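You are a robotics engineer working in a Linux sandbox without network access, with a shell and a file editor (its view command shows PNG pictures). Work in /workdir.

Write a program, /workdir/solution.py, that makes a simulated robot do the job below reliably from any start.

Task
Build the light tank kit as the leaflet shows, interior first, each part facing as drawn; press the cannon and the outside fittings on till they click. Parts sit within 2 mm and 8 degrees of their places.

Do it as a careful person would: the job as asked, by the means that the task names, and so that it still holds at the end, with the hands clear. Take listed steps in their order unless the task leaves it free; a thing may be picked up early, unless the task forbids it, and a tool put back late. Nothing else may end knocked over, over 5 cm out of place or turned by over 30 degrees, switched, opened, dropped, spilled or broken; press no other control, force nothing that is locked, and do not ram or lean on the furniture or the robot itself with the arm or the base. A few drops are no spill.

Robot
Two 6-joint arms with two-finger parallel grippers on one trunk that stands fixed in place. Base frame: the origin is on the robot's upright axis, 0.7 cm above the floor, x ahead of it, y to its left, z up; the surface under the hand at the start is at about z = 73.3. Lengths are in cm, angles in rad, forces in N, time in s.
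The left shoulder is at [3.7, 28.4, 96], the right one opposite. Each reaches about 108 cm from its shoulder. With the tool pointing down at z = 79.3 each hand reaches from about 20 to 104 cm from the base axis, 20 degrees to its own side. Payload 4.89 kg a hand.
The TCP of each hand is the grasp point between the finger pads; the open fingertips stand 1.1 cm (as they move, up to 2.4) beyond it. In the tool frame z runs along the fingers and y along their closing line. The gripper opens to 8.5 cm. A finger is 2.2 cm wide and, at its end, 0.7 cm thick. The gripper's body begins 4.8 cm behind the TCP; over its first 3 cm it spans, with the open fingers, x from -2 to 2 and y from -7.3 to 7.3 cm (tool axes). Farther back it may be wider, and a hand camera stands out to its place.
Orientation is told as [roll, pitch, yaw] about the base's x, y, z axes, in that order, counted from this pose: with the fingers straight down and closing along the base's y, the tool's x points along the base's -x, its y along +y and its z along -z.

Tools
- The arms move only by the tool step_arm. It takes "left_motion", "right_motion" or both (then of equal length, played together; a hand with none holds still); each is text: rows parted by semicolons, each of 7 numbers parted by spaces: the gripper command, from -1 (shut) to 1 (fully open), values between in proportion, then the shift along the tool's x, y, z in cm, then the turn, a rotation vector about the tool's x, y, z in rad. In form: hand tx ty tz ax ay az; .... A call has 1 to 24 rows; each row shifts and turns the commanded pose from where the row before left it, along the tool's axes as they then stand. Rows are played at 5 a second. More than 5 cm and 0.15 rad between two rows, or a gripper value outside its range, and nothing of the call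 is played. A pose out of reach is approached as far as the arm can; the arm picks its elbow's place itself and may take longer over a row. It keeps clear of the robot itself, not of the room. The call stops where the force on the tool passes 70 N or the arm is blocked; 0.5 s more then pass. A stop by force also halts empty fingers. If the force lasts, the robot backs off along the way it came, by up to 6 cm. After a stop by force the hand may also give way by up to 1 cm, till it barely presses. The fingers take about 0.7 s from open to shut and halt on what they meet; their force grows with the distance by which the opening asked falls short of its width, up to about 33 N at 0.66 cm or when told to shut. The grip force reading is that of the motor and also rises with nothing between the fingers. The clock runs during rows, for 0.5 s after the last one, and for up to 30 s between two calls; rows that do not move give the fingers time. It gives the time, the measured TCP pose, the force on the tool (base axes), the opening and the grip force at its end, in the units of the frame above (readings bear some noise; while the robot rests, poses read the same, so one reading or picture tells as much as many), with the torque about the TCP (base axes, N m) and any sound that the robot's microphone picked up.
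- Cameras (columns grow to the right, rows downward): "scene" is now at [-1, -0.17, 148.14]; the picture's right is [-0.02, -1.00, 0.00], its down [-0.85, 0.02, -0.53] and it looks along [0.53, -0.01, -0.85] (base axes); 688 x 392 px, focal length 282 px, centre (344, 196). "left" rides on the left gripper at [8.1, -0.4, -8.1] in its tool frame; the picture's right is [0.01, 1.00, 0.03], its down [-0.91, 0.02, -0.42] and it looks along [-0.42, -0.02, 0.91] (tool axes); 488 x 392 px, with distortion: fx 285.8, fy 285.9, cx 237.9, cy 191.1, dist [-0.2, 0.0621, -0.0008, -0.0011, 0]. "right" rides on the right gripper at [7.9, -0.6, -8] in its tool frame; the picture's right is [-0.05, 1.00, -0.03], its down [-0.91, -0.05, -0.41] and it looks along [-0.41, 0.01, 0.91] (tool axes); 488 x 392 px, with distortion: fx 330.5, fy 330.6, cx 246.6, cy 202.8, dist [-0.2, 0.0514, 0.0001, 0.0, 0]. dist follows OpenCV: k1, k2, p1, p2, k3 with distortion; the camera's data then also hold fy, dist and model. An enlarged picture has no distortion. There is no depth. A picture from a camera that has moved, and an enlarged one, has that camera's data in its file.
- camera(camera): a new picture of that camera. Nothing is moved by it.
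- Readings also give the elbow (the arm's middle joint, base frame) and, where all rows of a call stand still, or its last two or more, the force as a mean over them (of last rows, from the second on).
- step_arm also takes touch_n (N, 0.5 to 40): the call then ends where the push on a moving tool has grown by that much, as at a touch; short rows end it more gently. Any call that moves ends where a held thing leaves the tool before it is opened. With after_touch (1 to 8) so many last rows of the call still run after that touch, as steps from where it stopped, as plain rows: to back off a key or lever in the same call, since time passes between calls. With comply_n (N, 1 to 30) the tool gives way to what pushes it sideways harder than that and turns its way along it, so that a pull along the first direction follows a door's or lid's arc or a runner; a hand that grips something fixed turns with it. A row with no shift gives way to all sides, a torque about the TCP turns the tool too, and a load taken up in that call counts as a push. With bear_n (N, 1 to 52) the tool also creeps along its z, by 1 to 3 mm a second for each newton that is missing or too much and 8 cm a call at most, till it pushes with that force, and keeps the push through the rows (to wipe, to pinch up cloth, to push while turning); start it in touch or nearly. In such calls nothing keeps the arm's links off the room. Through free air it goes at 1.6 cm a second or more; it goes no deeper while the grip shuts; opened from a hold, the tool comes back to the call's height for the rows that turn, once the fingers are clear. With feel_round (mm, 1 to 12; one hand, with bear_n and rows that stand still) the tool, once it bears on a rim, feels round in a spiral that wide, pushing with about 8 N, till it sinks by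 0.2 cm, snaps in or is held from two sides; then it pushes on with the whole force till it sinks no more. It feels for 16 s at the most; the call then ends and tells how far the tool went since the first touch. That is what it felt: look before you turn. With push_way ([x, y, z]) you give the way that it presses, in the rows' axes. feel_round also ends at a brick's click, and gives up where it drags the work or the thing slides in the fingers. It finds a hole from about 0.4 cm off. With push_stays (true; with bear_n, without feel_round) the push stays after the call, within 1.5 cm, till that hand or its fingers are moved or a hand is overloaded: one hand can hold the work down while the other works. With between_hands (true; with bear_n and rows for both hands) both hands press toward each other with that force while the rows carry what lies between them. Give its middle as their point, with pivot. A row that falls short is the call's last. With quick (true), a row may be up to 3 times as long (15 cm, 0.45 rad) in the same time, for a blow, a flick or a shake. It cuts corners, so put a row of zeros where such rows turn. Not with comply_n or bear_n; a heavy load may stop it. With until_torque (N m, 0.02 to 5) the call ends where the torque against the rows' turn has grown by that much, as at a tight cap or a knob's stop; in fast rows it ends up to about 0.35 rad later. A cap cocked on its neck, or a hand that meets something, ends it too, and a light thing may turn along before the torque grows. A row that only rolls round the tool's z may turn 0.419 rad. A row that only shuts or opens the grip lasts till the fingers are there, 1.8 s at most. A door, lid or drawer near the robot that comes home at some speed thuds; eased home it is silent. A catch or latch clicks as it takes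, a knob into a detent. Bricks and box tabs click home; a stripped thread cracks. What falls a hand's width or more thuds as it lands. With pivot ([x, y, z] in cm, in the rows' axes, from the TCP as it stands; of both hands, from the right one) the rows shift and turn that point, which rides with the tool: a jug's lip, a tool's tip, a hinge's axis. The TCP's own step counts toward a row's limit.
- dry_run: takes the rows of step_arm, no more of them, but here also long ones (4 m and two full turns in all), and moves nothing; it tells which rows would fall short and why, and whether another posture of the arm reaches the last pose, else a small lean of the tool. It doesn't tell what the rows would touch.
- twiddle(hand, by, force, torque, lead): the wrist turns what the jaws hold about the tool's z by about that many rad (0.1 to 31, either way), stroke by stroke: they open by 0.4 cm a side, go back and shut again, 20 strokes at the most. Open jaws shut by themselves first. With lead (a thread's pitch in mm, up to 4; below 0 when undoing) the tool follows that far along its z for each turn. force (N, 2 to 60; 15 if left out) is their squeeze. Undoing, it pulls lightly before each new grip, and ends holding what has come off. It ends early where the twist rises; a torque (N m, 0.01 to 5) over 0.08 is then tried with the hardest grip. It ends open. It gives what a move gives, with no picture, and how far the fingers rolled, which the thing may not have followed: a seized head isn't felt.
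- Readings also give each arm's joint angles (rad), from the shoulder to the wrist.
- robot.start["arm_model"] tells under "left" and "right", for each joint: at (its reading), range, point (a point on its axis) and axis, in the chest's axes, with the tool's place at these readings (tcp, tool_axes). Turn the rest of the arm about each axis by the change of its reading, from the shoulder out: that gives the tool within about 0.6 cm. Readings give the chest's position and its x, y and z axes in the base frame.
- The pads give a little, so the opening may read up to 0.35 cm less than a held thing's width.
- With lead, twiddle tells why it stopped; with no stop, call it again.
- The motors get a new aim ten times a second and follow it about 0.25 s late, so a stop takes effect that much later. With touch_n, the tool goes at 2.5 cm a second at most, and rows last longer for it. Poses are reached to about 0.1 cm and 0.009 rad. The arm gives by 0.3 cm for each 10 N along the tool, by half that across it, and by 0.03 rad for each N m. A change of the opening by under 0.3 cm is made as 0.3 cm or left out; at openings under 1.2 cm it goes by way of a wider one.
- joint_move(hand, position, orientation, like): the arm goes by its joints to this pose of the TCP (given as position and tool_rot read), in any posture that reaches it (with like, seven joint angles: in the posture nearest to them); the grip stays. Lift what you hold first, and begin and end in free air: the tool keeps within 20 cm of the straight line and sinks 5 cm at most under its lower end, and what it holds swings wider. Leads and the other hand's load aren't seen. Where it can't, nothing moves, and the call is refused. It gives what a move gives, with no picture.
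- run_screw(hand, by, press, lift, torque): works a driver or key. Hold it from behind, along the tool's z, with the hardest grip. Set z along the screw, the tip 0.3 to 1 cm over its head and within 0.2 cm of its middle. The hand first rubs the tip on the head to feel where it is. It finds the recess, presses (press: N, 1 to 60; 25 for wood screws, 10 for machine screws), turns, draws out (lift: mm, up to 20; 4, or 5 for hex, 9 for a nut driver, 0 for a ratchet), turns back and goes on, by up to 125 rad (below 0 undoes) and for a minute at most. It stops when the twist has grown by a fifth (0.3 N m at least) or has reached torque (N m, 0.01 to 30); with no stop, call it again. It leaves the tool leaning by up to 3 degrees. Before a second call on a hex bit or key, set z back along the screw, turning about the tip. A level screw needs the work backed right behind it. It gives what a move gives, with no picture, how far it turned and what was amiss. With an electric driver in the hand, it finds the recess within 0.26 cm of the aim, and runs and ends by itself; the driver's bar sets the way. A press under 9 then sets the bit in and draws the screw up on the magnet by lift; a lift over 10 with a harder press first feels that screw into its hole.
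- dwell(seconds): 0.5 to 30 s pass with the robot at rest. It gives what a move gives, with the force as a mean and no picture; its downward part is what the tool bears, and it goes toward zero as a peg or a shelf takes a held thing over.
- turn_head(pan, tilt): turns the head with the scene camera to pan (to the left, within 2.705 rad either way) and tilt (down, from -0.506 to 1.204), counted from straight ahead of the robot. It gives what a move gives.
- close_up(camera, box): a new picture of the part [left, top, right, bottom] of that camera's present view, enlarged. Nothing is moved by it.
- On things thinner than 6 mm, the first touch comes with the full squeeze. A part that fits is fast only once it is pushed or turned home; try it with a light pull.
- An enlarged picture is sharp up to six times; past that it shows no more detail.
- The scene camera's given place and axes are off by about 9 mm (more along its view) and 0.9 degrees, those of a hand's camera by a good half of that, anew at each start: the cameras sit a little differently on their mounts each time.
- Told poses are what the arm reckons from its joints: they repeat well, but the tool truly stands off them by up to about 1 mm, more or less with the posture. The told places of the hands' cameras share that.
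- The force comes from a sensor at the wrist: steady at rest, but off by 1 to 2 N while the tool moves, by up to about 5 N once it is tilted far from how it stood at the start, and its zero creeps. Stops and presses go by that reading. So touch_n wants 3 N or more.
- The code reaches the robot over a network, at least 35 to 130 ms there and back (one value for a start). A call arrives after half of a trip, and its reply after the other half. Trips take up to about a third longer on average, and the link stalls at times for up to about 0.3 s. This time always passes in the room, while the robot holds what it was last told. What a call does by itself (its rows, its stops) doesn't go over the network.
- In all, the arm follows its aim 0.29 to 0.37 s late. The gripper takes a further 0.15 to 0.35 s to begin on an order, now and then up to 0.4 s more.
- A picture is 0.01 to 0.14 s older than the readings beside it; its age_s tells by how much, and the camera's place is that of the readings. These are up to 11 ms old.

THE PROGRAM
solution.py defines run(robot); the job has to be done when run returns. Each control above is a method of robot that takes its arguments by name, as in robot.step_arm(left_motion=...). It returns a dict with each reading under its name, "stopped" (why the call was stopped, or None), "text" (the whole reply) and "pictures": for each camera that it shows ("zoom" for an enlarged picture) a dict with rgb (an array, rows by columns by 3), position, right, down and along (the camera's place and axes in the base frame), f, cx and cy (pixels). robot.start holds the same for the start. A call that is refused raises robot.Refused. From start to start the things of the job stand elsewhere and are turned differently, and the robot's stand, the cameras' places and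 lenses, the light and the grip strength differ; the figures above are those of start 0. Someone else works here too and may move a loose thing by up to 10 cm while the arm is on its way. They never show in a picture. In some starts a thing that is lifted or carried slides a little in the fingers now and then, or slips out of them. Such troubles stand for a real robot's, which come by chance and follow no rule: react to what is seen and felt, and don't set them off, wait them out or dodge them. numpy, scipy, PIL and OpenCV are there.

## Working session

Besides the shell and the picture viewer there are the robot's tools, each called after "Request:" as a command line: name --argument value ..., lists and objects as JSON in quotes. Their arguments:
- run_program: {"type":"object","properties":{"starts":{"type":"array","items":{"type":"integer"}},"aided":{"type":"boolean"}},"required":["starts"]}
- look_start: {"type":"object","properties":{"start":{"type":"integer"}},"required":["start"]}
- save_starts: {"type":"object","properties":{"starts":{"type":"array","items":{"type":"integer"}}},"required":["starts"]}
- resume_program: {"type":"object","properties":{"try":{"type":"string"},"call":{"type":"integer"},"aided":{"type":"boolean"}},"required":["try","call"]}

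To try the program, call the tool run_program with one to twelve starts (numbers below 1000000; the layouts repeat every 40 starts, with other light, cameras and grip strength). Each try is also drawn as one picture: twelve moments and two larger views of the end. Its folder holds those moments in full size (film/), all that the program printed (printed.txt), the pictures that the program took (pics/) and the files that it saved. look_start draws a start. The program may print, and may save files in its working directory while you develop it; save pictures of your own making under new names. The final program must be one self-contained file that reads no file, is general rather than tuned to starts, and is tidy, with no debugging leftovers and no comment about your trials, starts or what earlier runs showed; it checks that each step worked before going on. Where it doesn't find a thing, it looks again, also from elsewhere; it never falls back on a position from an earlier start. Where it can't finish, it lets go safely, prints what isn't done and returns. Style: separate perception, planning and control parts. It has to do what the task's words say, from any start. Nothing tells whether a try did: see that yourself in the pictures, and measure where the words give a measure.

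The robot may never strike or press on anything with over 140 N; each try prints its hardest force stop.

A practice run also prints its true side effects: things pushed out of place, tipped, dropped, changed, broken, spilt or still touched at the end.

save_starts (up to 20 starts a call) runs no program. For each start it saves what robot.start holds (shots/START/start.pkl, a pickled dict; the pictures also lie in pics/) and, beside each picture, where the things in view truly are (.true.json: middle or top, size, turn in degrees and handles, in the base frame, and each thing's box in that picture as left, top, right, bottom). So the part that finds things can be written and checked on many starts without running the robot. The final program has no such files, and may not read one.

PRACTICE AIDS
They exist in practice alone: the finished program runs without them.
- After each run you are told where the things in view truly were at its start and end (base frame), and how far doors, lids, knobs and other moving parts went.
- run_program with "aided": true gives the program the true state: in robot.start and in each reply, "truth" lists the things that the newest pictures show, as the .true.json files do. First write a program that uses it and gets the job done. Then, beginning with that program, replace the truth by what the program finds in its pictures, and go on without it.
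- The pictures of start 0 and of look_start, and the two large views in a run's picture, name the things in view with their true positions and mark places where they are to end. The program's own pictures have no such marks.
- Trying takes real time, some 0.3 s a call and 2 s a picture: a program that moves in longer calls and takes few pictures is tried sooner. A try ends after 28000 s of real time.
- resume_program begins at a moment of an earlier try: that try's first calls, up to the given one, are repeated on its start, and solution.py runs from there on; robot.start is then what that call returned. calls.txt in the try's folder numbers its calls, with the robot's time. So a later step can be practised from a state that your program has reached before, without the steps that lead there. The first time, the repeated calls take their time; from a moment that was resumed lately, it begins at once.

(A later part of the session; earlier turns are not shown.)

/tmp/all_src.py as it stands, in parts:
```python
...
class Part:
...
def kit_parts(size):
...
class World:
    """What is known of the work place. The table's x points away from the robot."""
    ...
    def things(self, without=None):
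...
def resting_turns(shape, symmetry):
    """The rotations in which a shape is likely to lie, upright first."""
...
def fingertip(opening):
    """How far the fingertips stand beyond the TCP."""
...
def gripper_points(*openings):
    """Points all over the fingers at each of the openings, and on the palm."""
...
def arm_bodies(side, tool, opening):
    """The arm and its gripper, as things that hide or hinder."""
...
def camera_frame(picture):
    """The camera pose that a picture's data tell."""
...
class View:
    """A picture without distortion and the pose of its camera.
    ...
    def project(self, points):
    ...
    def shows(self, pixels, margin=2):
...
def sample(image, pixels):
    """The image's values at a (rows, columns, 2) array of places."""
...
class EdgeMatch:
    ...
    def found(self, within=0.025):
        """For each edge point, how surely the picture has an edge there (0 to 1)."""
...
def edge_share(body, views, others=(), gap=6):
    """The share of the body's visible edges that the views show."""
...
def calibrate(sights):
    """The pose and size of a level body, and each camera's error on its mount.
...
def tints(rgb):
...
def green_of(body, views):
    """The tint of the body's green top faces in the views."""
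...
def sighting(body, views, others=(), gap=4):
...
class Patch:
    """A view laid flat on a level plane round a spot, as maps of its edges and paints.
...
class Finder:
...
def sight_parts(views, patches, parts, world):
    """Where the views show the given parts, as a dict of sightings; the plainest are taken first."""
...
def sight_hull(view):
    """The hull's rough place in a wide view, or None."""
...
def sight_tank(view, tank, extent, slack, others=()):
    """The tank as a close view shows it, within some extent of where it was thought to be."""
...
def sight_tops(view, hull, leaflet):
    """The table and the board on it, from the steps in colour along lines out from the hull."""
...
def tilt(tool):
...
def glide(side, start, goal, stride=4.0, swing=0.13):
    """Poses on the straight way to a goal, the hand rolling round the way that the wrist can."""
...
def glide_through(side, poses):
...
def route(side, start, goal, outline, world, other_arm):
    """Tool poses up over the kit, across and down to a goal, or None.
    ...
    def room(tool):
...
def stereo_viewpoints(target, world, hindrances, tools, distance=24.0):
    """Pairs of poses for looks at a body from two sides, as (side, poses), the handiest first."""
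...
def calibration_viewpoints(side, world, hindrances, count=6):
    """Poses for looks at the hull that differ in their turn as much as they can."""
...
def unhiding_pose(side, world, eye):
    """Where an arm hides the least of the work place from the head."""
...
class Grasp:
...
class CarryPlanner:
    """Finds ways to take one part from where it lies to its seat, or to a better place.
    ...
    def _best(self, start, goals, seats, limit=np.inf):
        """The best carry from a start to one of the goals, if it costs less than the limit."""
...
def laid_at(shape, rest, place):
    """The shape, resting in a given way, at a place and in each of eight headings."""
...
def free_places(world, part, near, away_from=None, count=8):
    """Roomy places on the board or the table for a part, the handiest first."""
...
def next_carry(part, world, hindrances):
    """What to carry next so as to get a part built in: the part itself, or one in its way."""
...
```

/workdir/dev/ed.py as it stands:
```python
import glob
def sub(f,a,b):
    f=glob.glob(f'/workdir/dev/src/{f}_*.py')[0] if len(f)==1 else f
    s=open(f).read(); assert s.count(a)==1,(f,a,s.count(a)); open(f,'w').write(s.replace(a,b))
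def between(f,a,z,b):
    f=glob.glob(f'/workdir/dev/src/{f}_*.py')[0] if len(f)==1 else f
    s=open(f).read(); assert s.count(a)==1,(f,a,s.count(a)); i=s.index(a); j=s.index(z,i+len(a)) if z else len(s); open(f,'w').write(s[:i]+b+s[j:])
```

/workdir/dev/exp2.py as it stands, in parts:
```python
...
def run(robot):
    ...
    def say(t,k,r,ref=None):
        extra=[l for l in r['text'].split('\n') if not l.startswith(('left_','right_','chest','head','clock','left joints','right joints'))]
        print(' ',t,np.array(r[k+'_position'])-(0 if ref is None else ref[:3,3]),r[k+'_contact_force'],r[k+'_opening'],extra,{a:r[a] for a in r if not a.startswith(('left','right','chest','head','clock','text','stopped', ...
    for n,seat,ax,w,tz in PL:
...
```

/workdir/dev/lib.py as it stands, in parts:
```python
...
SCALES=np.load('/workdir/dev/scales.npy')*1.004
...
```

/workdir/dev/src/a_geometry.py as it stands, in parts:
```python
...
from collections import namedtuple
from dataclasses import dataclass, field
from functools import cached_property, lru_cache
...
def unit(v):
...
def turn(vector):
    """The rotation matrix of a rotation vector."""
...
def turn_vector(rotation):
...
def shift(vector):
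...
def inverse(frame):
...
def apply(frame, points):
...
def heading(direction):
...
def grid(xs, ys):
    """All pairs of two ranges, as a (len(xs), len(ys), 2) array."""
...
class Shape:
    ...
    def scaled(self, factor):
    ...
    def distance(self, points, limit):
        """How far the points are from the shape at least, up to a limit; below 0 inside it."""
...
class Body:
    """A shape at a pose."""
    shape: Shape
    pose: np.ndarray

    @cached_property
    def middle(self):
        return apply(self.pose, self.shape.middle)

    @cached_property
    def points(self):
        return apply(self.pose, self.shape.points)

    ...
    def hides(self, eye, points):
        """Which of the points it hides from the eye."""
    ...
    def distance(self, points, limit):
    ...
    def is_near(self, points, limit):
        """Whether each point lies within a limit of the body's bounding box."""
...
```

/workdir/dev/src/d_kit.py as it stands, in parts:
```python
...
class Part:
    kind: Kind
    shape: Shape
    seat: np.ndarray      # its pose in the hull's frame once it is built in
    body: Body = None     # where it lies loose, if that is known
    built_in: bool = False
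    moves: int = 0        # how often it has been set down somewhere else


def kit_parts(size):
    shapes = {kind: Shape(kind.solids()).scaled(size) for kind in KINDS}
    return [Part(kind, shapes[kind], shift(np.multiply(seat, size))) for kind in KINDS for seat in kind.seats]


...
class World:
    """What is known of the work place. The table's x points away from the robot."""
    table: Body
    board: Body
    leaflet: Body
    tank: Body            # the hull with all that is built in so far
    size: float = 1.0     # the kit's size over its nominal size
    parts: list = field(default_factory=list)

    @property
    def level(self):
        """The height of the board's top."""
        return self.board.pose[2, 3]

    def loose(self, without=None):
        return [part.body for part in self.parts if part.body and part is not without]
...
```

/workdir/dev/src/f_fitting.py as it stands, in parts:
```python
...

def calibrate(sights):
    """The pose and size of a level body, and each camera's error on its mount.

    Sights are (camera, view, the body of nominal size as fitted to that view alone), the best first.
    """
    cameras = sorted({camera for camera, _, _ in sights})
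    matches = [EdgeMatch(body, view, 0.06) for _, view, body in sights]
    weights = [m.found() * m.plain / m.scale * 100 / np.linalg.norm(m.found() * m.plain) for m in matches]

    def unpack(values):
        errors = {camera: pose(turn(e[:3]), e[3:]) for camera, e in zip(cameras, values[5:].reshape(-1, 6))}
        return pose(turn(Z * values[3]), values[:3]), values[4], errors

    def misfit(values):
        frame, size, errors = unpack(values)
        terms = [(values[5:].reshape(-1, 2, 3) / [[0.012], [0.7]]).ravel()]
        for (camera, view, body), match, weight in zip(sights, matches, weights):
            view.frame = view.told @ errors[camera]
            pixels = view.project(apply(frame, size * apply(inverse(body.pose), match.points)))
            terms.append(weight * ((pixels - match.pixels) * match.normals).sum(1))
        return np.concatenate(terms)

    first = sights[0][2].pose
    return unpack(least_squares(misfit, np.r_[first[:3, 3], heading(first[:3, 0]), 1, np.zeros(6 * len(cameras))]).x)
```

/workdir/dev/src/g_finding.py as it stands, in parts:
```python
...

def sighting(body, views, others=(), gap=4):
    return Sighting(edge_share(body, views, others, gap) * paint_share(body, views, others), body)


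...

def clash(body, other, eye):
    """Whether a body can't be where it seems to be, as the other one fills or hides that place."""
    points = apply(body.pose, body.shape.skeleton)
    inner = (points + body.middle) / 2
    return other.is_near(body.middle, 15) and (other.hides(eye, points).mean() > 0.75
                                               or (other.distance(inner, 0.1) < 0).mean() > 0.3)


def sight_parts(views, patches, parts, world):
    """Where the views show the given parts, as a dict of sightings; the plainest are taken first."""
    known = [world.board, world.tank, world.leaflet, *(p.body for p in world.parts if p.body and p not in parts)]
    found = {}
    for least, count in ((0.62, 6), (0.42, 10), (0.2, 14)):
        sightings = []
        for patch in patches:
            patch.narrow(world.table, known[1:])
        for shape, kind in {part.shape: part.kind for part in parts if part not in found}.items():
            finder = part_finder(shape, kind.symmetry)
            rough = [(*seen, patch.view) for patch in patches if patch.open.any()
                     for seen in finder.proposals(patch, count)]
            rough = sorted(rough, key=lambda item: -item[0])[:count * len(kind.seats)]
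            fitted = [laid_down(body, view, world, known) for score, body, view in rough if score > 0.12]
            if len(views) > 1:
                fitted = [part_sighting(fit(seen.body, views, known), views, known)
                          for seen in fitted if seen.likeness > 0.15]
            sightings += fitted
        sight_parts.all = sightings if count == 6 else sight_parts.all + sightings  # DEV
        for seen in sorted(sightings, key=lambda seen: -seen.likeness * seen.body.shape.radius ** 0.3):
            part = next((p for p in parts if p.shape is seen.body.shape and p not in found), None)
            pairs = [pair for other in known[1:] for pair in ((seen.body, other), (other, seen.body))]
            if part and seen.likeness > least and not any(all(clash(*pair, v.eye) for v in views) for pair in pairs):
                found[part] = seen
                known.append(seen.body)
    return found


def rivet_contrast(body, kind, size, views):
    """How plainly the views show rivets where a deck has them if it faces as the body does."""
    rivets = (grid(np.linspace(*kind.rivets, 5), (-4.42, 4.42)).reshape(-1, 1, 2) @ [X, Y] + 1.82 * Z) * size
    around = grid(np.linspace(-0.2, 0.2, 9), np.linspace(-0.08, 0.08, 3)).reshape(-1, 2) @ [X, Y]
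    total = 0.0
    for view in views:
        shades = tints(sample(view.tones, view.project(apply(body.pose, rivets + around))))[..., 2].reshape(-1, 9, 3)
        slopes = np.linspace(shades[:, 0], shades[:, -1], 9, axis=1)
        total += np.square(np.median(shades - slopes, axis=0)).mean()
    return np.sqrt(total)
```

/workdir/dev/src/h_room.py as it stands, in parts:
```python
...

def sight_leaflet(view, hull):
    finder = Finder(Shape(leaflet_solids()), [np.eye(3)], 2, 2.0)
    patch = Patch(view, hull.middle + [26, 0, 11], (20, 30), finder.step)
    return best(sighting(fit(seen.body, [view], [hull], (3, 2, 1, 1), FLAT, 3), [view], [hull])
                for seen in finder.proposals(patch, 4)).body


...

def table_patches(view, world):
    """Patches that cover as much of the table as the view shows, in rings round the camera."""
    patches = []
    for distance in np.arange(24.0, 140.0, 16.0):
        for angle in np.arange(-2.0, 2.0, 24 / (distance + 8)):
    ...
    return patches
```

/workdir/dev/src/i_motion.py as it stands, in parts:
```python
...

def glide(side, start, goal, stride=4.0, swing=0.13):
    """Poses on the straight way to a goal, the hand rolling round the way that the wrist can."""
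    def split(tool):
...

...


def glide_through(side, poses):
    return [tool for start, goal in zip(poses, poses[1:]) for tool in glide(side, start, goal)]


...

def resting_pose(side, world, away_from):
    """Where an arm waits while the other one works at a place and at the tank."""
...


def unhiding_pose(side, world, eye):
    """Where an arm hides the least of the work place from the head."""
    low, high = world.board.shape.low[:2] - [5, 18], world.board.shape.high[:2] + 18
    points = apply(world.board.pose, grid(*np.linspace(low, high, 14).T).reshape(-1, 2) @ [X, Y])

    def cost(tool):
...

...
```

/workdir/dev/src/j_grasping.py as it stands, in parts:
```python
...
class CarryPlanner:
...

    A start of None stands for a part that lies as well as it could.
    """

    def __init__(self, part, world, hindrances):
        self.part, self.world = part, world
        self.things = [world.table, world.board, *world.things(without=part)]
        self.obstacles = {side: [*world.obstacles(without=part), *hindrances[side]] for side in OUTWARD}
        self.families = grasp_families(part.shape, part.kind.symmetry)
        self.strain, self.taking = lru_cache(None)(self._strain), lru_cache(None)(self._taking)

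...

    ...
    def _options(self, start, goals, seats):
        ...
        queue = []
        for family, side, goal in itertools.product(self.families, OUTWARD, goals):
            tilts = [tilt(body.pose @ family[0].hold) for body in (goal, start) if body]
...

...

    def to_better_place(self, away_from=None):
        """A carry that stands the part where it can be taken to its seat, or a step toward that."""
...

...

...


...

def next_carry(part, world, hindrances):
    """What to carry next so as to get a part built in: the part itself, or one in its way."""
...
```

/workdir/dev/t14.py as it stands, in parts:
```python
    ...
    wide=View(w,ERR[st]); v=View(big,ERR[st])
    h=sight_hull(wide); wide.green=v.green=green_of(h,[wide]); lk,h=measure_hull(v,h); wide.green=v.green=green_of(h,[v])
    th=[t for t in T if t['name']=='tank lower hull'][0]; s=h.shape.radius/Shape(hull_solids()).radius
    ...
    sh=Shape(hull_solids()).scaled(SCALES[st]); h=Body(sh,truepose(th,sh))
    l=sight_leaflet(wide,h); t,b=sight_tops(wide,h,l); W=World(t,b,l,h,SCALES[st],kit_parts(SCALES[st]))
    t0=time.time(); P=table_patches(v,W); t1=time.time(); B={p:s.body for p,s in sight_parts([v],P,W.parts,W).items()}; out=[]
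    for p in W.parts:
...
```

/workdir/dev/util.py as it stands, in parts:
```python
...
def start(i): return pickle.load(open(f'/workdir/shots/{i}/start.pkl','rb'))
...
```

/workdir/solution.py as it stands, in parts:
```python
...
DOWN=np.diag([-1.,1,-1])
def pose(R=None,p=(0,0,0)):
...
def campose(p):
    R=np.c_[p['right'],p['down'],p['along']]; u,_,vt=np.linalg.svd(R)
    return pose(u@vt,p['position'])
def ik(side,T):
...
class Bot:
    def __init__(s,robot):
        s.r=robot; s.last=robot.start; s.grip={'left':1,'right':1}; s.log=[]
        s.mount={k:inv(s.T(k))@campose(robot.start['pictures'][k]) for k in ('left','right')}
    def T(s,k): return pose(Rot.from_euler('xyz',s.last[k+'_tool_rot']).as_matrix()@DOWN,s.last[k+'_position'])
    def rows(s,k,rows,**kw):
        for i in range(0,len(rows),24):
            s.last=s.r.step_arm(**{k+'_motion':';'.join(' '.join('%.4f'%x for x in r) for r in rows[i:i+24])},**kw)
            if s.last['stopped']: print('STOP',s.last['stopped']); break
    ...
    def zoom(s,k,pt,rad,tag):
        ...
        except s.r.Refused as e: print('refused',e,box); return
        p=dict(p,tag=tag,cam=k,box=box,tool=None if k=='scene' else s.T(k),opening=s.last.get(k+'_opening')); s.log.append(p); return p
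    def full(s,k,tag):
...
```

```bash
cd /workdir/dev; cat > src/k_control.py <<'E'
# ======================================================================================
# Control: the arms and the cameras
# ======================================================================================

class Setback(Exception):
    """A step didn't work; the job may go on after a fresh look."""


class Arm:
    """One arm: its moves, its fingers and the part that they hold."""

    STILL = np.zeros(6)

    def __init__(self, robot, side):
        self.robot, self.side, self.reading = robot, side, robot.start
        self.asked_opening = WIDEST
        self.part = self.grasp = None
        self.clicked = False

    @property
    def tool(self):
        rotation = Rotation.from_euler('xyz', self.reading[f'{self.side}_tool_rot']).as_matrix()
        return pose(rotation @ DOWN, self.reading[f'{self.side}_position'])

    @property
    def opening(self):
        return float(np.clip(self.reading[f'{self.side}_opening'], 0, WIDEST))

    @property
    def load(self):
        return Body(self.part.shape, self.tool @ inverse(self.grasp.hold))

    @property
    def bodies(self):
        return arm_bodies(self.side, self.tool, self.opening)

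    @property
    def outline(self):
        """Points of the fingers and their load, in the tool's frame."""
        points = gripper_points(round(self.opening, 1), round(self.asked_opening, 1))
        return np.vstack([points, apply(inverse(self.grasp.hold), self.part.shape.points)]) if self.part else points

    def _play(self, steps, **options):
        """Plays shifts and turns as rows; tells whether they ran to their end."""
        command = 2 * self.asked_opening / WIDEST - 1
        for first in range(0, len(steps), 24):
            rows = '; '.join(' '.join(f'{n:.4f}' for n in (command, *step)) for step in steps[first:first + 24])
            self.reading = self.robot.step_arm(**{f'{self.side}_motion': rows}, **options)
            self.clicked |= any(sound in str(self.reading.get('heard')) for sound in ('snap', 'click'))
            if self.reading['stopped']:
                return False
        return True

    def follow(self, tools, rests=2, **options):
        changes = [inverse(before) @ after for before, after in zip([self.tool, *tools], tools)]
        steps = [np.r_[change[:3, 3], turn_vector(change)] for change in changes]
        return self._play([step for step in steps if np.abs(step).max() > 1e-4] + [self.STILL] * rests, **options)

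    def creep(self, *goals, stride=0.5, touch=6.0):
        """Moves straight through the goals till something is touched; tells whether nothing was."""
        return self.follow(glide_through(self.side, [self.tool, *goals], stride), rests=1, touch_n=touch)

    def rise(self, height):
        self.follow(glide(self.side, self.tool, shift(Z * height) @ self.tool, 1.0))

    def press_down(self, force):
        self._play([self.STILL] * 5, bear_n=force, push_way=(-self.tool[2, :3]).tolist())

    def set_fingers(self, opening):
        self.asked_opening = min(opening, WIDEST)
        self._play([self.STILL] * 3)

    def check_grip(self):
        if abs(self.opening - self.grasp.width) > 0.5:
            name = self.part.kind.name
            self.let_go()
            raise Setback(f'the fingers do not hold the {name}')

    def let_go(self):
        self.set_fingers(self.opening + RELEASE)
        self.part = self.grasp = None


class Eyes:
    """The cameras, and what has been learnt about them."""

    ZOOM = 6

    def __init__(self, robot, arms):
        self.robot, self.arms, self.lenses = robot, arms, robot.start['pictures']
        self.mounts = {side: inverse(arm.tool) @ camera_frame(self.lenses[side]) for side, arm in arms.items()}
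        self.errors, self.greens = {}, {}

    def _enlarged(self, camera, low, high):
        size = np.array(self.lenses[camera]['rgb'].shape[1::-1])
        low = np.clip(np.floor(low), 0, size - 40).astype(int)
        high = np.clip(np.ceil(high), low + 40, size).astype(int)
        return self.robot.close_up(camera=camera, box=[*low.tolist(), *high.tolist()])['pictures']['zoom']

    def _view(self, camera, picture):
        blockers = self.arms[camera].bodies[:1] if camera in self.arms else \
            [TRUNK, *(body for arm in self.arms.values() for body in arm.bodies)]
        return View(picture, self.errors.get(camera), blockers, self.greens.get(camera))

    def from_hand(self, arm, point, radius):
        """A view from an arm's camera of what lies within a radius of a point."""
        lens = self.lenses[arm.side]
        local = apply(inverse(arm.tool @ self.mounts[arm.side]), point)
        flat = local[:2] / local[2]
        bent = np.polyval([*lens.get('dist', (0, 0))[1::-1], 1], flat @ flat)
        middle = flat * bent * lens['f'] + (lens['cx'], lens['cy'])
        half = max(radius / local[2] * lens['f'], 33) * np.array([1.24, 1])
        return self._view(arm.side, self._enlarged(arm.side, middle - half, middle + half))

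    def turn_head_to(self, point):
        sight = point - self.lenses['scene']['position']
        self.robot.turn_head(pan=float(heading(sight)), tilt=float(np.arctan2(-sight[2], np.hypot(*sight[:2]) + 5)))

    def from_head(self):
        return self._view('scene', self.robot.camera(camera='scene')['pictures']['scene'])

    def panorama(self, points):
        """The head's view round some points, pieced together from enlarged pictures."""
        picture = self.robot.camera(camera='scene')['pictures']['scene']
        wide = self._view('scene', picture)
        tile, pixels = wide.size // self.ZOOM, wide.project(points)
        low = np.maximum(pixels.min(0) - 10, 0).astype(int)
        high = np.minimum(pixels.max(0) + 10, wide.size).astype(int)
        rgb = cv2.resize(wide.rgb[low[1]:high[1], low[0]:high[0]], None, fx=self.ZOOM, fy=self.ZOOM)
        centre = (wide.centre + 0.5 - low) * self.ZOOM
        for cell in np.unique((pixels[wide.shows(pixels)] - low) // tile, axis=0):
            piece = self._view('scene', self._enlarged('scene', low + cell * tile - 1, low + (cell + 1) * tile + 1))
            factor = wide.focal * self.ZOOM / piece.focal
            placing = np.column_stack([factor * np.eye(2), centre - 0.5 - factor * piece.centre])
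            inside = cv2.warpAffine(np.ones(piece.size[::-1], np.float32), placing, rgb.shape[1::-1]) > 0.999
            colours = cv2.warpAffine(piece.rgb, placing, rgb.shape[1::-1])[inside]
            rgb[inside] = colours * rgb[inside].mean(0) / colours.mean(0)
        return self._view('scene', dict(picture, rgb=rgb, f=wide.focal * self.ZOOM, cx=centre[0], cy=centre[1]))


E
cat > src/l_job.py <<'E'
# ======================================================================================
# The job
# ======================================================================================

class Builder:
    """Looks the work place over and builds the parts in, one after the other."""

    TRIES = 9    # for each part, moves to a better place included
    NUDGES = ((0, 0), (0, 0), (0.16, 0), (-0.16, 0), (0, 0.16), (0, -0.16))

    def __init__(self, robot):
        self.arms = {side: Arm(robot, side) for side in OUTWARD}
        self.eyes = Eyes(robot, self.arms)
        self.world, self.rests = None, {}

    def build(self):
        self.survey()
        self.calibrate_cameras()
        self.take_stock()
        for part in self.world.parts:
            self.build_in(part)
        self.withdraw()

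    def build_in(self, part):
        for _ in range(self.TRIES):
            try:
                self.carry_once(part)
            except Setback as setback:
                print(f'{part.kind.name}: {setback}')
                self.recover()
            if part.built_in:
                return
        raise Setback(f'the {part.kind.name} could not be built in')

    def carry_once(self, part):
        """Carries the part to its seat or to a better place, or clears a neighbour out of its way."""
        self.find(part)
        carry = next_carry(part, self.world, self.hindrances())
        if carry and carry.part is not part:
            self.find(carry.part)
            carry = next_carry(part, self.world, self.hindrances())
        if not carry:
            raise Setback('there is no way to take it')
        arm = self.take_turn(carry.side)
        self.pick_up(arm, carry)
        if carry.seats:
            self.seat(arm, carry)
        else:
            self.set_down(arm, carry)

    def recover(self):
        self.take_stock()
        self.empty_hands()

    def empty_hands(self):
        for arm in self.arms.values():
            if arm.part:
                carry = CarryPlanner(arm.part, self.world, self.hindrances(), arm.side, arm.grasp).to_any_place()
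                if not carry:
                    raise Setback(f'there is no place to put the {arm.part.kind.name} down')
                self.set_down(self.take_turn(arm.side), carry)

    def withdraw(self):
        self.empty_hands()
        self.send_arms(self.rests)

    # ---- Moving about ----

    def other(self, side):
        return next(arm for arm in self.arms.values() if arm.side != side)

    def choose_rests(self, away_from):
        self.rests = {side: resting_pose(side, self.world, away_from) for side in self.arms}

    def hindrances(self):
        """For each arm, the other one at its rest."""
        idle = {side: self.other(side).side for side in self.arms}
        return {side: arm_bodies(idle[side], self.rests[idle[side]], WIDEST) for side in self.arms}

    def travel(self, arm, goal):
        if np.abs(arm.tool - goal).max() < 0.2:
            return
        tools = route(arm.side, arm.tool, goal, arm.outline, self.world, self.other(arm.side).bodies)
        if not tools:
            raise Setback(f'the {arm.side} arm has no clear way')
        arrived = arm.follow(tools)
        if arm.part:
            arm.check_grip()
        if not arrived:
            arm.rise(2.0)
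            raise Setback(f'the {arm.side} arm was stopped on its way')

    def send_arms(self, goals):
        for arm in sorted(self.arms.values(), key=lambda arm: arm.tool[2, 3]):
            self.travel(arm, goals[arm.side])

    def take_turn(self, side):
        """Gives an arm the room to work."""
        idle = self.other(side)
        self.travel(idle, self.rests[idle.side])
        return self.arms[side]

    # ---- Looking ----

    def survey(self):
        """Finds the hull, the leaflet, the board and the table, roughly."""
        for arm in self.arms.values():
            arm.rise(max(HIGHEST - arm.tool[2, 3], 0.1))
        for spot in (None, (60, 0), (55, 30), (55, -30)):
            if spot:
                self.eyes.turn_head_to(np.array([*spot, TABLE_HEIGHT]))
            view = self.eyes.from_head()
            if hull := sight_hull(view):
                view.green = self.eyes.greens['scene'] = green_of(hull, [view])
                self.world = sight_room(view, hull)
                self.choose_rests(hull.middle)
                self.eyes.turn_head_to(hull.middle)
                return
        raise Setback('the hull is nowhere to be seen')

    def clear_the_view(self):
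        eye = self.eyes.lenses['scene']['position']
        self.send_arms({side: unhiding_pose(side, self.world, eye) for side in self.arms})

    def calibrate_cameras(self):
        """Learns the hull's pose, the kit's size and how the cameras sit, from views of the hull."""
        hull, views = self.world.tank, []
        for side in self.arms:
            arm = self.take_turn(side)
            for tool in calibration_viewpoints(side, self.world, self.hindrances()):
                self.travel(arm, tool)
                views.append((side, self.eyes.from_hand(arm, hull.middle, hull.shape.radius + 2)))
        self.clear_the_view()
        views.append(('scene', self.eyes.panorama(hull.points)))
        sights = agreeing_sights(views, hull)
        if len({camera for camera, _, _ in sights}) < len(self.eyes.lenses):
            raise Setback('a camera does not show the hull')
        frame, size, self.eyes.errors = calibrate(sights)
        hull = Body(hull.shape.scaled(size), frame)
        self.eyes.greens = {camera: green_of(hull, [view for name, view, _ in sights if name == camera])
                            for camera in self.eyes.errors}
        self.world = sight_room(self.eyes.from_head(), hull)
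        self.world.parts = kit_parts(size)

    def take_stock(self):
        """Looks with the head where the tank and all loose parts are."""
        world = self.world
        self.clear_the_view()
        view = self.eyes.panorama(work_area(world, 3.0))
        tank = sight_tank(view, world.tank, 14, FLAT).body
        if np.abs(tank.points - world.tank.points).max() > 0.4:
            world.tank = tank
        held = [arm.part for arm in self.arms.values()]
        parts = [part for part in world.parts if not part.built_in and part not in held]
        self.note(sight_parts([view], table_patches(view, world), parts, world))

    def note(self, sightings):
        """Takes sightings of parts over; a faint one doesn't oust what is known."""
        moved = [part for part, seen in sightings.items() if not part.body or seen.likeness > 0.4]
        for part in moved:
            part.body = sightings[part].body
        for part in self.world.parts:
            if part.body and part not in moved and any(overlap(part.body, other.body) for other in moved):
                part.body = None

    def look_closely(self, target, radius, choice=0):
        """Two views of a body and what lies round it, from a hand."""
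        tools = {side: arm.tool for side, arm in self.arms.items()}
        options = stereo_viewpoints(target, self.world, self.hindrances(), tools)
        if not options:
            return []
        side, pair = options[min(2 * choice, len(options) - 1)]
        arm, views = self.take_turn(side), []
        arm.asked_opening = WIDEST
        for tool in pair:
            self.travel(arm, tool)
            views.append(self.eyes.from_hand(arm, target.middle, radius))
        return views

    def inspect(self, part, target, radius):
        """Looks for a part round a body, and measures its neighbours; tells whether it is there."""
        self.choose_rests(target.middle)
        views = self.look_closely(target, radius, part.looks % 4)
        part.looks += 1
        part.body = None
        parts = [part] + [other for other in self.world.parts if other is not part and not other.built_in
                          and (not other.body or np.linalg.norm(other.body.middle - target.middle) < radius)]
        patches = [Patch(view, target.middle, (radius, radius), PART_STEP) for view in views]
        sightings = sight_parts(views, patches, parts, self.world)
        self.note({other: seen for other, seen in sightings.items() if seen.likeness > 0.3})
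        if part.body and part.kind.rivets:
            part.body = faced_by_rivets(part, views)
        return part.body is not None

    def find(self, part):
        """Measures where a part lies; if it isn't where it was, it is searched for."""
        for _ in range(3):
            if not part.body:
                self.take_stock()
            if not part.body:
                break
            supposed = part.body
            if self.inspect(part, supposed, part.shape.radius + 4.5):
                return
            part.mirages.append(supposed.middle)
        for spot in search_spots(self.world):
            if self.inspect(part, Body(part.shape, shift(spot)), 11.0) \
                    and self.inspect(part, part.body, part.shape.radius + 4.5):
                return
        raise Setback('it is nowhere to be seen')

    # ---- Handling ----

    def pick_up(self, arm, carry):
        part, grasp, world = carry.part, carry.grasp, self.world
        arm.asked_opening = carry.opening
        self.travel(arm, approach(part.body.pose @ grasp.hold, 4.5))
        views = [self.eyes.from_hand(arm, part.body.middle, part.shape.radius + 1)]
        others = [world.board, *world.things(without=part)]
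        body = fit(part.body, views, others, (0.25, 0.1, 0.05), STANDING)
        if sighting(body, views, others).likeness < 0.2:
            part.body = None
            raise Setback('it has moved')
        tool = body.pose @ grasp.hold
        arm.creep(approach(tool, 3.5), tool)
        short = apply(inverse(tool), arm.tool[:3, 3]) * [1, 0, 1]
        if np.linalg.norm(short) > 0.25:
            raise Setback('the fingers met something beside it')
        arm.set_fingers(0)
        arm.part, arm.grasp = part, Grasp(grasp.hold @ shift(short), grasp.width)
        arm.check_grip()
        part.body = None

    def set_down(self, arm, carry):
        part, tool = arm.part, carry.goal.pose @ arm.grasp.hold
        self.travel(arm, shift(4.5 * Z) @ tool)
        arm.creep(shift(-0.5 * Z) @ tool, stride=0.3, touch=4.0)
        arm.check_grip()
        if arm.tool[2, 3] - tool[2, 3] > carry.fall + 0.8:
            raise Setback('something lies where it was to be set down')
        arm.let_go()
        arm.set_fingers(arm.opening + 0.8)
        part.body = carry.goal
        part.moves += 1

    def sight_load_and_tank(self, arm, point, reaches):
        """Measures in one picture how the part sits in the fingers and where the tank stands."""
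        world = self.world
        view = self.eyes.from_hand(arm, point, 8.0)
        load = sight_load(view, arm.load, arm.tool, world.tank)
        arm.grasp = Grasp(inverse(load.pose) @ arm.tool, arm.grasp.width)
        tank = fit(world.tank, [view], [load], reaches, LEVEL)
        if sighting(tank, [view], [load]).likeness < 0.25:
            raise Setback('the tank has moved')
        world.tank = tank

    def seat(self, arm, carry):
        """Sets the held part on its pegs, presses it home if it has to click, and checks it."""
        part, world = arm.part, self.world
        seat = inverse(world.tank.pose) @ carry.goal.pose
        hover = hover_offset(part.shape, seat, world.tank.shape)

        def tool_at(offset):
            return world.tank.pose @ shift(offset) @ seat @ arm.grasp.hold

        self.travel(arm, tool_at(Z * (world.tank.shape.high[2] - seat[2, 3] + 1.5)))
        self.sight_load_and_tank(arm, carry.goal.middle, (0.8, 0.4, 0.2, 0.08))
        arm.clicked = False
        for nudge in np.array(self.NUDGES) @ [X, Y]:
            arm.creep(tool_at(hover * [1, 1, 0] + Z * max(arm.load.pose[2, 3] - carry.goal.pose[2, 3] - 1, hover[2])),
                      tool_at(hover))
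            self.sight_load_and_tank(arm, carry.goal.middle, (0.3, 0.15, 0.06))
            arm.creep(tool_at(hover + nudge), tool_at(nudge + 0.8 * Z), tool_at(nudge - 0.4 * Z), stride=0.15)
            for force in (10, 20, 30, 40, 50) if part.kind.clicks else ():
                if not arm.clicked:
                    arm.press_down(force)
            arm.check_grip()
            height = arm.tool[2, 3] - tool_at(nudge)[2, 3]
            if arm.clicked if part.kind.clicks else height < max(0.5, carry.fall + 0.2):
                break
            arm.rise(max(hover[2] - height, 0.3))
        else:
            raise Setback('it does not go onto its pegs')
        arm.let_go()
        arm.rise(6.0)
        self.check_seated(arm, part, seat)

    def check_seated(self, arm, part, seat):
        world = self.world
        view = self.eyes.from_hand(arm, apply(world.tank.pose @ seat, part.shape.middle), 7.0)
        seen = sight_seated(view, part.shape, seat, world)
        if seen.likeness < 0.2:
            raise Setback('it is not at its seat')
        if not sits_at(inverse(world.tank.pose) @ seen.body.pose, seat):
            part.body = seen.body
            raise Setback('it does not sit right')
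        world.build_in(part)


def run(robot):
    builder = Builder(robot)
    try:
        builder.build()
    except (Setback, robot.Refused) as reason:
        parts = builder.world.parts if builder.world else []
        left = [part.kind.name for part in parts if not part.built_in] if parts else ['all']
        print(f'Stopped: {reason}. Parts not built in: {", ".join(left) or "none"}.')
        if builder.world:
            with suppress(Setback, robot.Refused):
                builder.withdraw()
E
python - <<'E'
from ed import *
sub('a',"from dataclasses","from contextlib import suppress\nfrom dataclasses")
sub('i','''def glide_through(side, poses):
    return [tool for start, goal in zip(poses, poses[1:]) for tool in glide(side, start, goal)]
''','''def glide_through(side, poses, stride=4.0):
    return [tool for start, goal in zip(poses, poses[1:]) for tool in glide(side, start, goal, stride)]


def approach(tool, height):
    """The pose some way above a grasp, from which the fingers come down beside the part."""
    return shift(height * unit(Z - tool[2, 1] * tool[:3, 1])) @ tool


def hover_offset(shape, seat, tank_shape):
    """Where a part waits over its seat, clear of its neighbours, as a shift in the hull's frame."""
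    offsets = [X * ahead + Z * height for height in (1.1, 2.2) for ahead in (0, 0.3, -0.3)]
    return max(offsets, key=lambda offset: tank_shape.distance(apply(seat, shape.skeleton) + offset, 0.25).min())
''')
sub('i',"def glide(side, start, goal, stride=4.0, swing=0.13):","def glide(side, start, goal, stride, swing=0.13):")
sub('i','''    low, high = world.board.shape.low[:2] - [5, 18], world.board.shape.high[:2] + 18
    points = apply(world.board.pose, grid(*np.linspace(low, high, 14).T).reshape(-1, 2) @ [X, Y])
''','''    points = work_area(world, 5.0)
''')
sub('i','def resting_pose','''def work_area(world, spacing):
    """Points all over that part of the table on which the kit is laid out."""
    low, high = world.table.shape.low[:2], np.minimum(world.table.shape.high, world.board.shape.high + 18)[:2]
    spots = grid(*(np.arange(a + spacing / 2, b, spacing) for a, b in zip(low, high)))
    return apply(world.board.pose, spots.reshape(-1, 2) @ [X, Y])


def search_spots(world):
    """Where the hands look for a part that the head doesn't see, from the tank outward."""
    spots = [spot for spot in work_area(world, 15.0) if not world.leaflet.is_near(spot + 5 * Z, -3)]
    return sorted(spots, key=lambda spot: np.linalg.norm(spot - world.tank.middle))


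def resting_pose''')
sub('d','''    moves: int = 0        # how often it has been set down somewhere else
''','''    moves: int = 0        # how often it has been set down somewhere else
    looks: int = 0
    mirages: list = field(default_factory=list)    # where it seemed to be, but wasn't
''')
sub('d','''    shape: Shape
    seat: np''','''    shape: Shape
    size: float           # over its nominal size
    seat: np''')
sub('d',"Part(kind, shapes[kind], shift","Part(kind, shapes[kind], size, shift")
sub('d',"    size: float = 1.0     # the kit's size over its nominal size\n","")
sub('t14.py',"World(t,b,l,h,SCALES[st],","World(t,b,l,h,")
sub('t14.py',"lk,h=measure_hull(v,h)","lk,h=sight_tank(v,h,5,LOOSE)")
sub('f',"FLAT = ","STANDING = np.array([0.002, 0.002, 0.03, 0.1, 0.1, 0.002])\nLOOSE = np.array([0.01, 0.01, 0.3, 5.0, 5.0, 5.0])\nFLAT = ")
between('g','def clash','def sight_parts','''def overlap(body, other):
    """Whether two bodies take up much of the same room."""
    return any((a.distance((apply(b.pose, b.shape.skeleton) + b.middle) / 2, 0.1) < 0).mean() > 0.3
               for a, b in ((body, other), (other, body)))


def clash(body, other, views):
    """Whether a body can't be where the views seem to show it, given the other one."""
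    return other.is_near(body.middle, 15) and (overlap(body, other) or any(
        all(a.hides(view.eye, apply(b.pose, b.shape.skeleton)).mean() > 0.75 for view in views)
        for a, b in ((body, other), (other, body))))


''')
between('g',"            pairs = [pair","                found[part] = seen",'''            if not part or seen.likeness < least or any(clash(seen.body, other, views) for other in known[1:]):
                continue
            if len(views) > 1 or seen.likeness > 0.5 or not any(seen.body.is_near(spot, 1) for spot in part.mirages):
''')
between('g','def rivet_contrast',None,'''def faced_by_rivets(part, views):
    """A deck's body, turned the way that its rivets show; None if they don't show."""
    rivets = (grid(np.linspace(*part.kind.rivets, 5), (-4.42, 4.42)).reshape(-1, 1, 2) @ [X, Y] + 1.82 * Z) * part.size
    around = grid(np.linspace(-0.2, 0.2, 9), np.linspace(-0.08, 0.08, 3)).reshape(-1, 2) @ [X, Y]

    def contrast(body):
        pixels = [view.project(apply(body.pose, rivets + around)) for view in views]
        shades = np.array([tints(sample(view.tones, places))[..., 2].reshape(-1, 9, 3)
                           for view, places in zip(views, pixels)])
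        plain = np.linspace(shades[:, :, 0], shades[:, :, -1], 9, axis=2)
        return np.linalg.norm(np.median(shades - plain, axis=1))

    worse, better = sorted((part.body, Body(part.shape, part.body.pose @ pose(turn(Z * np.pi)))), key=contrast)
    return better if contrast(better) > 2 * contrast(worse) else None


def sight_load(view, load, tool, tank):
    """A held part as the hand's camera shows it; it counts as slid only where that fits clearly better."""
    firm, slid = (sighting(fit(load, [view], [tank], reaches, slack, 4, tool[:3, :3]), [view], [tank])
                  for reaches, slack in (((0.15, 0.08, 0.05), HELD), ((0.5, 0.3, 0.15, 0.08, 0.05), SLIDING)))
    sight_load.seen = firm, slid  # DEV
    return slid.body if slid.likeness > 1.15 * firm.likeness + 0.03 else firm.body


def sight_seated(view, shape, seat, world):
    """A part at or near its seat, as a view shows it; the tank's pose is brought up to date."""
    world.tank = fit(world.tank, [view], [Body(shape, world.tank.pose @ seat)], (0.4, 0.2, 0.08), LEVEL)
    body = Body(shape, world.tank.pose @ seat)
    seated, askew = (sighting(fit(body, [view], [world.tank], reaches, slack, 4), [view], [world.tank])
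                     for reaches, slack in (((0.15, 0.08, 0.05), STANDING), ((0.6, 0.4, 0.2, 0.1, 0.05), FREE)))
    sight_seated.seen = seated, askew  # DEV
    return askew if askew.likeness > 1.15 * seated.likeness + 0.03 else seated


def sits_at(frame, seat):
    off = inverse(seat) @ frame
    return np.linalg.norm(off[:3, 3]) < 0.2 and np.linalg.norm(turn_vector(off)) < np.radians(8)


''')
sub('f',"FLAT = ","HELD = np.array([0.002, 0.002, 0.01, 0.1, 0.1, 0.002])\nSLIDING = np.array([0.002, 0.2, 0.01, 0.5, 0.1, 0.5])\nFLAT = ")
sub('h','def sight_leaflet','''def agreeing_sights(views, hull):
    """For (camera, view) pairs, those that show the hull facing as most do, with it; the best first."""
    sights = sorted(((*sight_tank(view, hull, 6, LOOSE), camera, view) for camera, view in views), key=lambda s: -s[0])
    agreeing_sights.seen = sights  # DEV
    ahead = sum(likeness * body.pose[:3, 0] for likeness, body, _, _ in sights)
    return [(camera, view, body) for _, body, camera, view in sights
            if edge_share(body, [view]) > 0.45 and body.pose[:3, 0] @ unit(ahead) > 0.98]


def sight_leaflet''')
sub('h','def table_patches','''def sight_room(view, hull):
    leaflet = sight_leaflet(view, hull)
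    return World(*sight_tops(view, hull, leaflet), leaflet, hull)


def table_patches''')
sub('j','''    A start of None stands for a part that lies as well as it could.
    """

    def __init__(self, part, world, hindrances):
        self.part, self.world = part, world''','''    A side and a grasp are given for a part that is held already. A start of None leaves the
    taking out of the plan.
    """

    def __init__(self, part, world, hindrances, side=None, grasp=None):
        self.part, self.world, self.sides = part, world, [side] if side else list(OUTWARD)''')
sub('j',"self.families = grasp_families","self.families = [[grasp]] if grasp else grasp_families")
sub('j',"itertools.product(self.families, OUTWARD, goals)","itertools.product(self.families, self.sides, goals)")
sub('j','''    def to_better_place(''','''    def to_any_place(self):
        places = free_places(self.world, self.part, self.world.tank.middle)
        return self._best(None, [goal for rest in resting_turns(self.part.shape, 1) for place in places[:4]
                                 for goal in laid_at(self.part.shape, rest, place)], False)

    def to_better_place(''')
E
cat > tracing.py <<'E'


# ---- development tracing (not part of the final program) ----
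import time as _time, pickle as _pickle, traceback as _tb
from PIL import Image as _Image
np.set_printoptions(suppress=True, precision=2, linewidth=200)
_LOG = open('trace.txt', 'w'); _T0 = _time.time(); _N = [0]; _REC = []; _B = [None]; _TRUTH = {}
def _say(*a): print('[%4d p%d]' % (_time.time() - _T0, _N[0]), *a, file=_LOG, flush=True)
def _d(a, b):
    o = inverse(b) @ a; return '%s %sdeg' % (o[:3, 3], np.degrees(turn_vector(o)).round(1))
def _name(shape): return next((p.kind.name for p in _B[0].world.parts if p.shape is shape), '?')
def _state():
    w = _B[0].world
    box = lambda b: (b.shape.low, b.shape.high, b.pose)
    return w and dict(t=box(w.table), b=box(w.board), l=w.leaflet.pose, h=w.tank.pose, size=w.parts[0].size if w.parts else 1,
                      parts=[(p.body and p.body.pose, p.built_in) for p in w.parts],
                      arms={k: (a.tool, a.opening, a.part and w.parts.index(a.part), a.grasp and (a.grasp.hold, a.grasp.width)) for k, a in _B[0].arms.items()},
                      errors=_B[0].eyes.errors, greens=dict(_B[0].eyes.greens))
class _Robot:
    def __init__(s, r): s.r = r; s.start = r.start; s.Refused = r.Refused
    def __getattr__(s, n):
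        def f(**k):
            r = getattr(s.r, n)(**k)
            for c, p in r.get('pictures', {}).items():
                _N[0] += 1
                _REC.append(dict(n=_N[0], cam=k.get('camera'), pic={a: b for a, b in p.items() if a != 'rgb'}, state=_state(), truth=r.get('truth'), where=[x.name for x in _tb.extract_stack()][-9:]))
            if n == 'step_arm' and (r['stopped'] or r.get('heard') or 'bear_n' in k):
                side = 'left' if 'left_motion' in k else 'right'
                _say('     ', side, 'bear%s' % k['bear_n'] if 'bear_n' in k else '', str(r['stopped'] or '')[:95].replace('the force on the tool ', ''), r.get('heard', ''), np.array(r[side + '_position']), r[side + '_contact_force'], r[side + '_opening'])
            return r
        return f
def _wrap(owner, name, after=None, before=None):
    old = owner[name] if isinstance(owner, dict) else getattr(owner, name)
    def new(*a, **k):
        if before: before(*a, **k)
        r = old(*a, **k)
        if after: after(r, *a, **k)
        return r
    owner.__setitem__(name, new) if isinstance(owner, dict) else setattr(owner, name, new)
_G = globals()
_wrap(Builder, '__init__', before=lambda s, r: _B.__setitem__(0, s))
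_wrap(_G, 'agreeing_sights', lambda r, *a: _say('sights', len(r), [(s[2][0], round(float(s[0]), 2), round(float(edge_share(s[1], [s[3]])), 2)) for s in agreeing_sights.seen]))
_wrap(_G, 'calibrate', lambda r, *a: _say('CAL', r[0][:3, 3], '%.2f size %.4f' % (np.degrees(heading(r[0][:3, 0])), r[1]), {k: _d(e, np.eye(4)) for k, e in r[2].items()}))
_wrap(_G, 'sight_parts', lambda r, v, *a: _say(' seen%d' % len(v), '; '.join('%s %.2f' % (p.kind.name, s.likeness) + (' %s t%d' % (s.body.middle.round(1), np.degrees(np.arccos(min(s.body.pose[2, 2], 1))))) * bool(len(v) > 1 or s.likeness < .45) for p, s in r.items()), '| unseen', [p.kind.name for p in a[1] if p not in r]))
def _carry(c, *a):
    if not c: return _say(' NO CARRY')
    h = c.grasp.hold
    _say('CARRY %s %s c%.1f t%d/%d %s z%.2f w%.2f f%.2f o%.1f %s' % (c.part.kind.name, c.side, c.cost, np.degrees(tilt(c.part.body.pose @ h)), np.degrees(tilt(c.goal.pose @ h)), 'XYZ'[np.abs(h[:3, 1]).argmax()], apply(h, [0, 0, fingertip(c.grasp.width)])[2], c.grasp.width, c.fall, c.opening - c.grasp.width, 'SEAT' if c.seats else 'MOVE %s' % c.goal.middle))
_wrap(_G, 'next_carry', _carry)
_wrap(Builder, 'pick_up', lambda r, s, arm, c: _say('  held %.2f' % arm.opening, _d(arm.grasp.hold, c.grasp.hold)))
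_wrap(_G, 'sight_load', lambda r, v, load, tool, t: _say('  load', ' | '.join('%.2f %s' % (s.likeness, _d(s.body.pose @ inverse(load.pose) @ tool, tool)) + '*' * (s.body is r) for s in sight_load.seen)))
_wrap(_G, 'sight_seated', lambda r, v, sh, seat, w: _say('  seated', ' | '.join('%.2f %s' % (s.likeness, _d(s.body.pose, w.tank.pose @ seat)) + '*' * (s is r) for s in sight_seated.seen)))
def _sighting(r, body, *a, **k):
    caller = _tb.extract_stack(limit=3)[0].name; w = _B[0].world
    if caller == 'sight_load_and_tank': _say('  tank %.2f' % r.likeness, _d(body.pose, w.tank.pose))
    if caller == 'pick_up': _say('  pre %.2f' % r.likeness, [_d(body.pose, p.body.pose) for p in w.parts if p.shape is body.shape and p.body][0])
_wrap(_G, 'sighting', _sighting)
_wrap(Arm, 'let_go', before=lambda a: _say('  let go at', _d(a.load.pose, _B[0].world.tank.pose @ a.part.seat), a.opening))
_wrap(Setback, '__init__', before=lambda s, *a: _say('SETBACK', *a))
_run = run
def run(robot):
    try: _run(_Robot(robot))
    except Exception: print(_tb.format_exc()[-900:]); _say(_tb.format_exc())
    finally:
        _pickle.dump(_REC, open('rec.pkl', 'wb')); _say('END')
E
cat > build.py <<'E'
import sys,glob,re
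s=''.join(open(f).read() for f in sorted(glob.glob('/workdir/dev/src/*.py')))
if 'final' in sys.argv: s=''.join(l for l in s.splitlines(True) if not l.rstrip().endswith('# DEV'))
else: s+=open('/workdir/dev/tracing.py').read()+''.join(open(f).read() for f in sys.argv[1:])
compile(s,'solution.py','exec'); open('/workdir/solution.py','w').write(s); print(len(s.splitlines()),'lines')
E
cat > short.py <<'E'
_old_build_in = Builder.build_in
Builder.build_in = lambda s, p: _old_build_in(s, p) if s.world.parts.index(p) < 2 else None
Builder.TRIES = 2
E
python build.py short.py
```

```text
2116 lines
```

Request:
run_program --starts '[0]' --aided true

```text
start 0: the program ran to its end; ended at 198 s after 84 calls; force stops 0; side effects: none; picture: runs/010_start0/film.png
truly, at the start (base frame, cm): tank lower hull middle [49.2, -0.6, 76.8], turned -86.0 degrees; model gearbox middle [50.2, 32.8, 75.9], turned -84.0 degrees; model seat middle [30.0, 13.0, 76.1], turned -64.0 degrees; shell bin middle [59.2, -27.7, 76.0], turned -26.0 degrees; model engine middle [57.5, -17.7, 76.0], turned 92.0 degrees; model radiator middle [51.7, 37.8, 76.0], turned 35.0 degrees; model fuel cell middle [34.3, 2.2, 75.9], turned 118.0 degrees; tank nose deck middle [39.3, 35.1, 75.4], turned -107.0 degrees; tank turret deck middle [48.4, -23.5, 75.4], turned 162.0 degrees; tank grille deck middle [43.6, 24.1, 75.1], turned -109.0 degrees; tank exhaust deck middle [42.9, -33.9, 75.5], turned 167.0 degrees; tank turret middle [33.3, -18.0, 75.9], turned 131.0 degrees; model cannon middle [34.5, 24.3, 75.1], turned 84.0 degrees; tank cupola middle [69.3, 34.2, 74.1], turned -116.0 degrees; model searchlight middle [50.6, -40.0, 74.4], turned -2.0 degrees; round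 tank hatch middle [38.2, 19.3, 74.8], turned 12.0 degrees
truly, at the end (base frame, cm): tank lower hull middle [49.2, -0.6, 76.8], turned -86.0 degrees; model gearbox middle [49.8, -9.4, 77.6], turned -86.0 degrees; model seat middle [49.6, -6.1, 77.8], turned -86.0 degrees; shell bin middle [59.2, -27.7, 76.0], turned -26.0 degrees; model engine middle [57.5, -17.7, 76.0], turned 92.0 degrees; model radiator middle [51.7, 37.8, 76.0], turned 35.0 degrees; model fuel cell middle [34.3, 2.2, 75.9], turned 118.0 degrees; tank nose deck middle [39.3, 35.1, 75.4], turned -107.0 degrees; tank turret deck middle [48.4, -23.5, 75.4], turned 162.0 degrees; tank grille deck middle [43.6, 24.1, 75.1], turned -109.0 degrees; tank exhaust deck middle [42.9, -33.9, 75.5], turned 167.0 degrees; tank turret middle [33.3, -18.0, 75.9], turned 131.0 degrees; model cannon middle [34.5, 24.3, 75.1], turned 84.0 degrees; tank cupola middle [69.3, 34.2, 74.1], turned -116.0 degrees; model searchlight middle [50.6, -40.0, 74.4], turned -2.0 degrees; round tank hatch middle [38.2, 19.3, 74.8], turned 12.0 degrees
```

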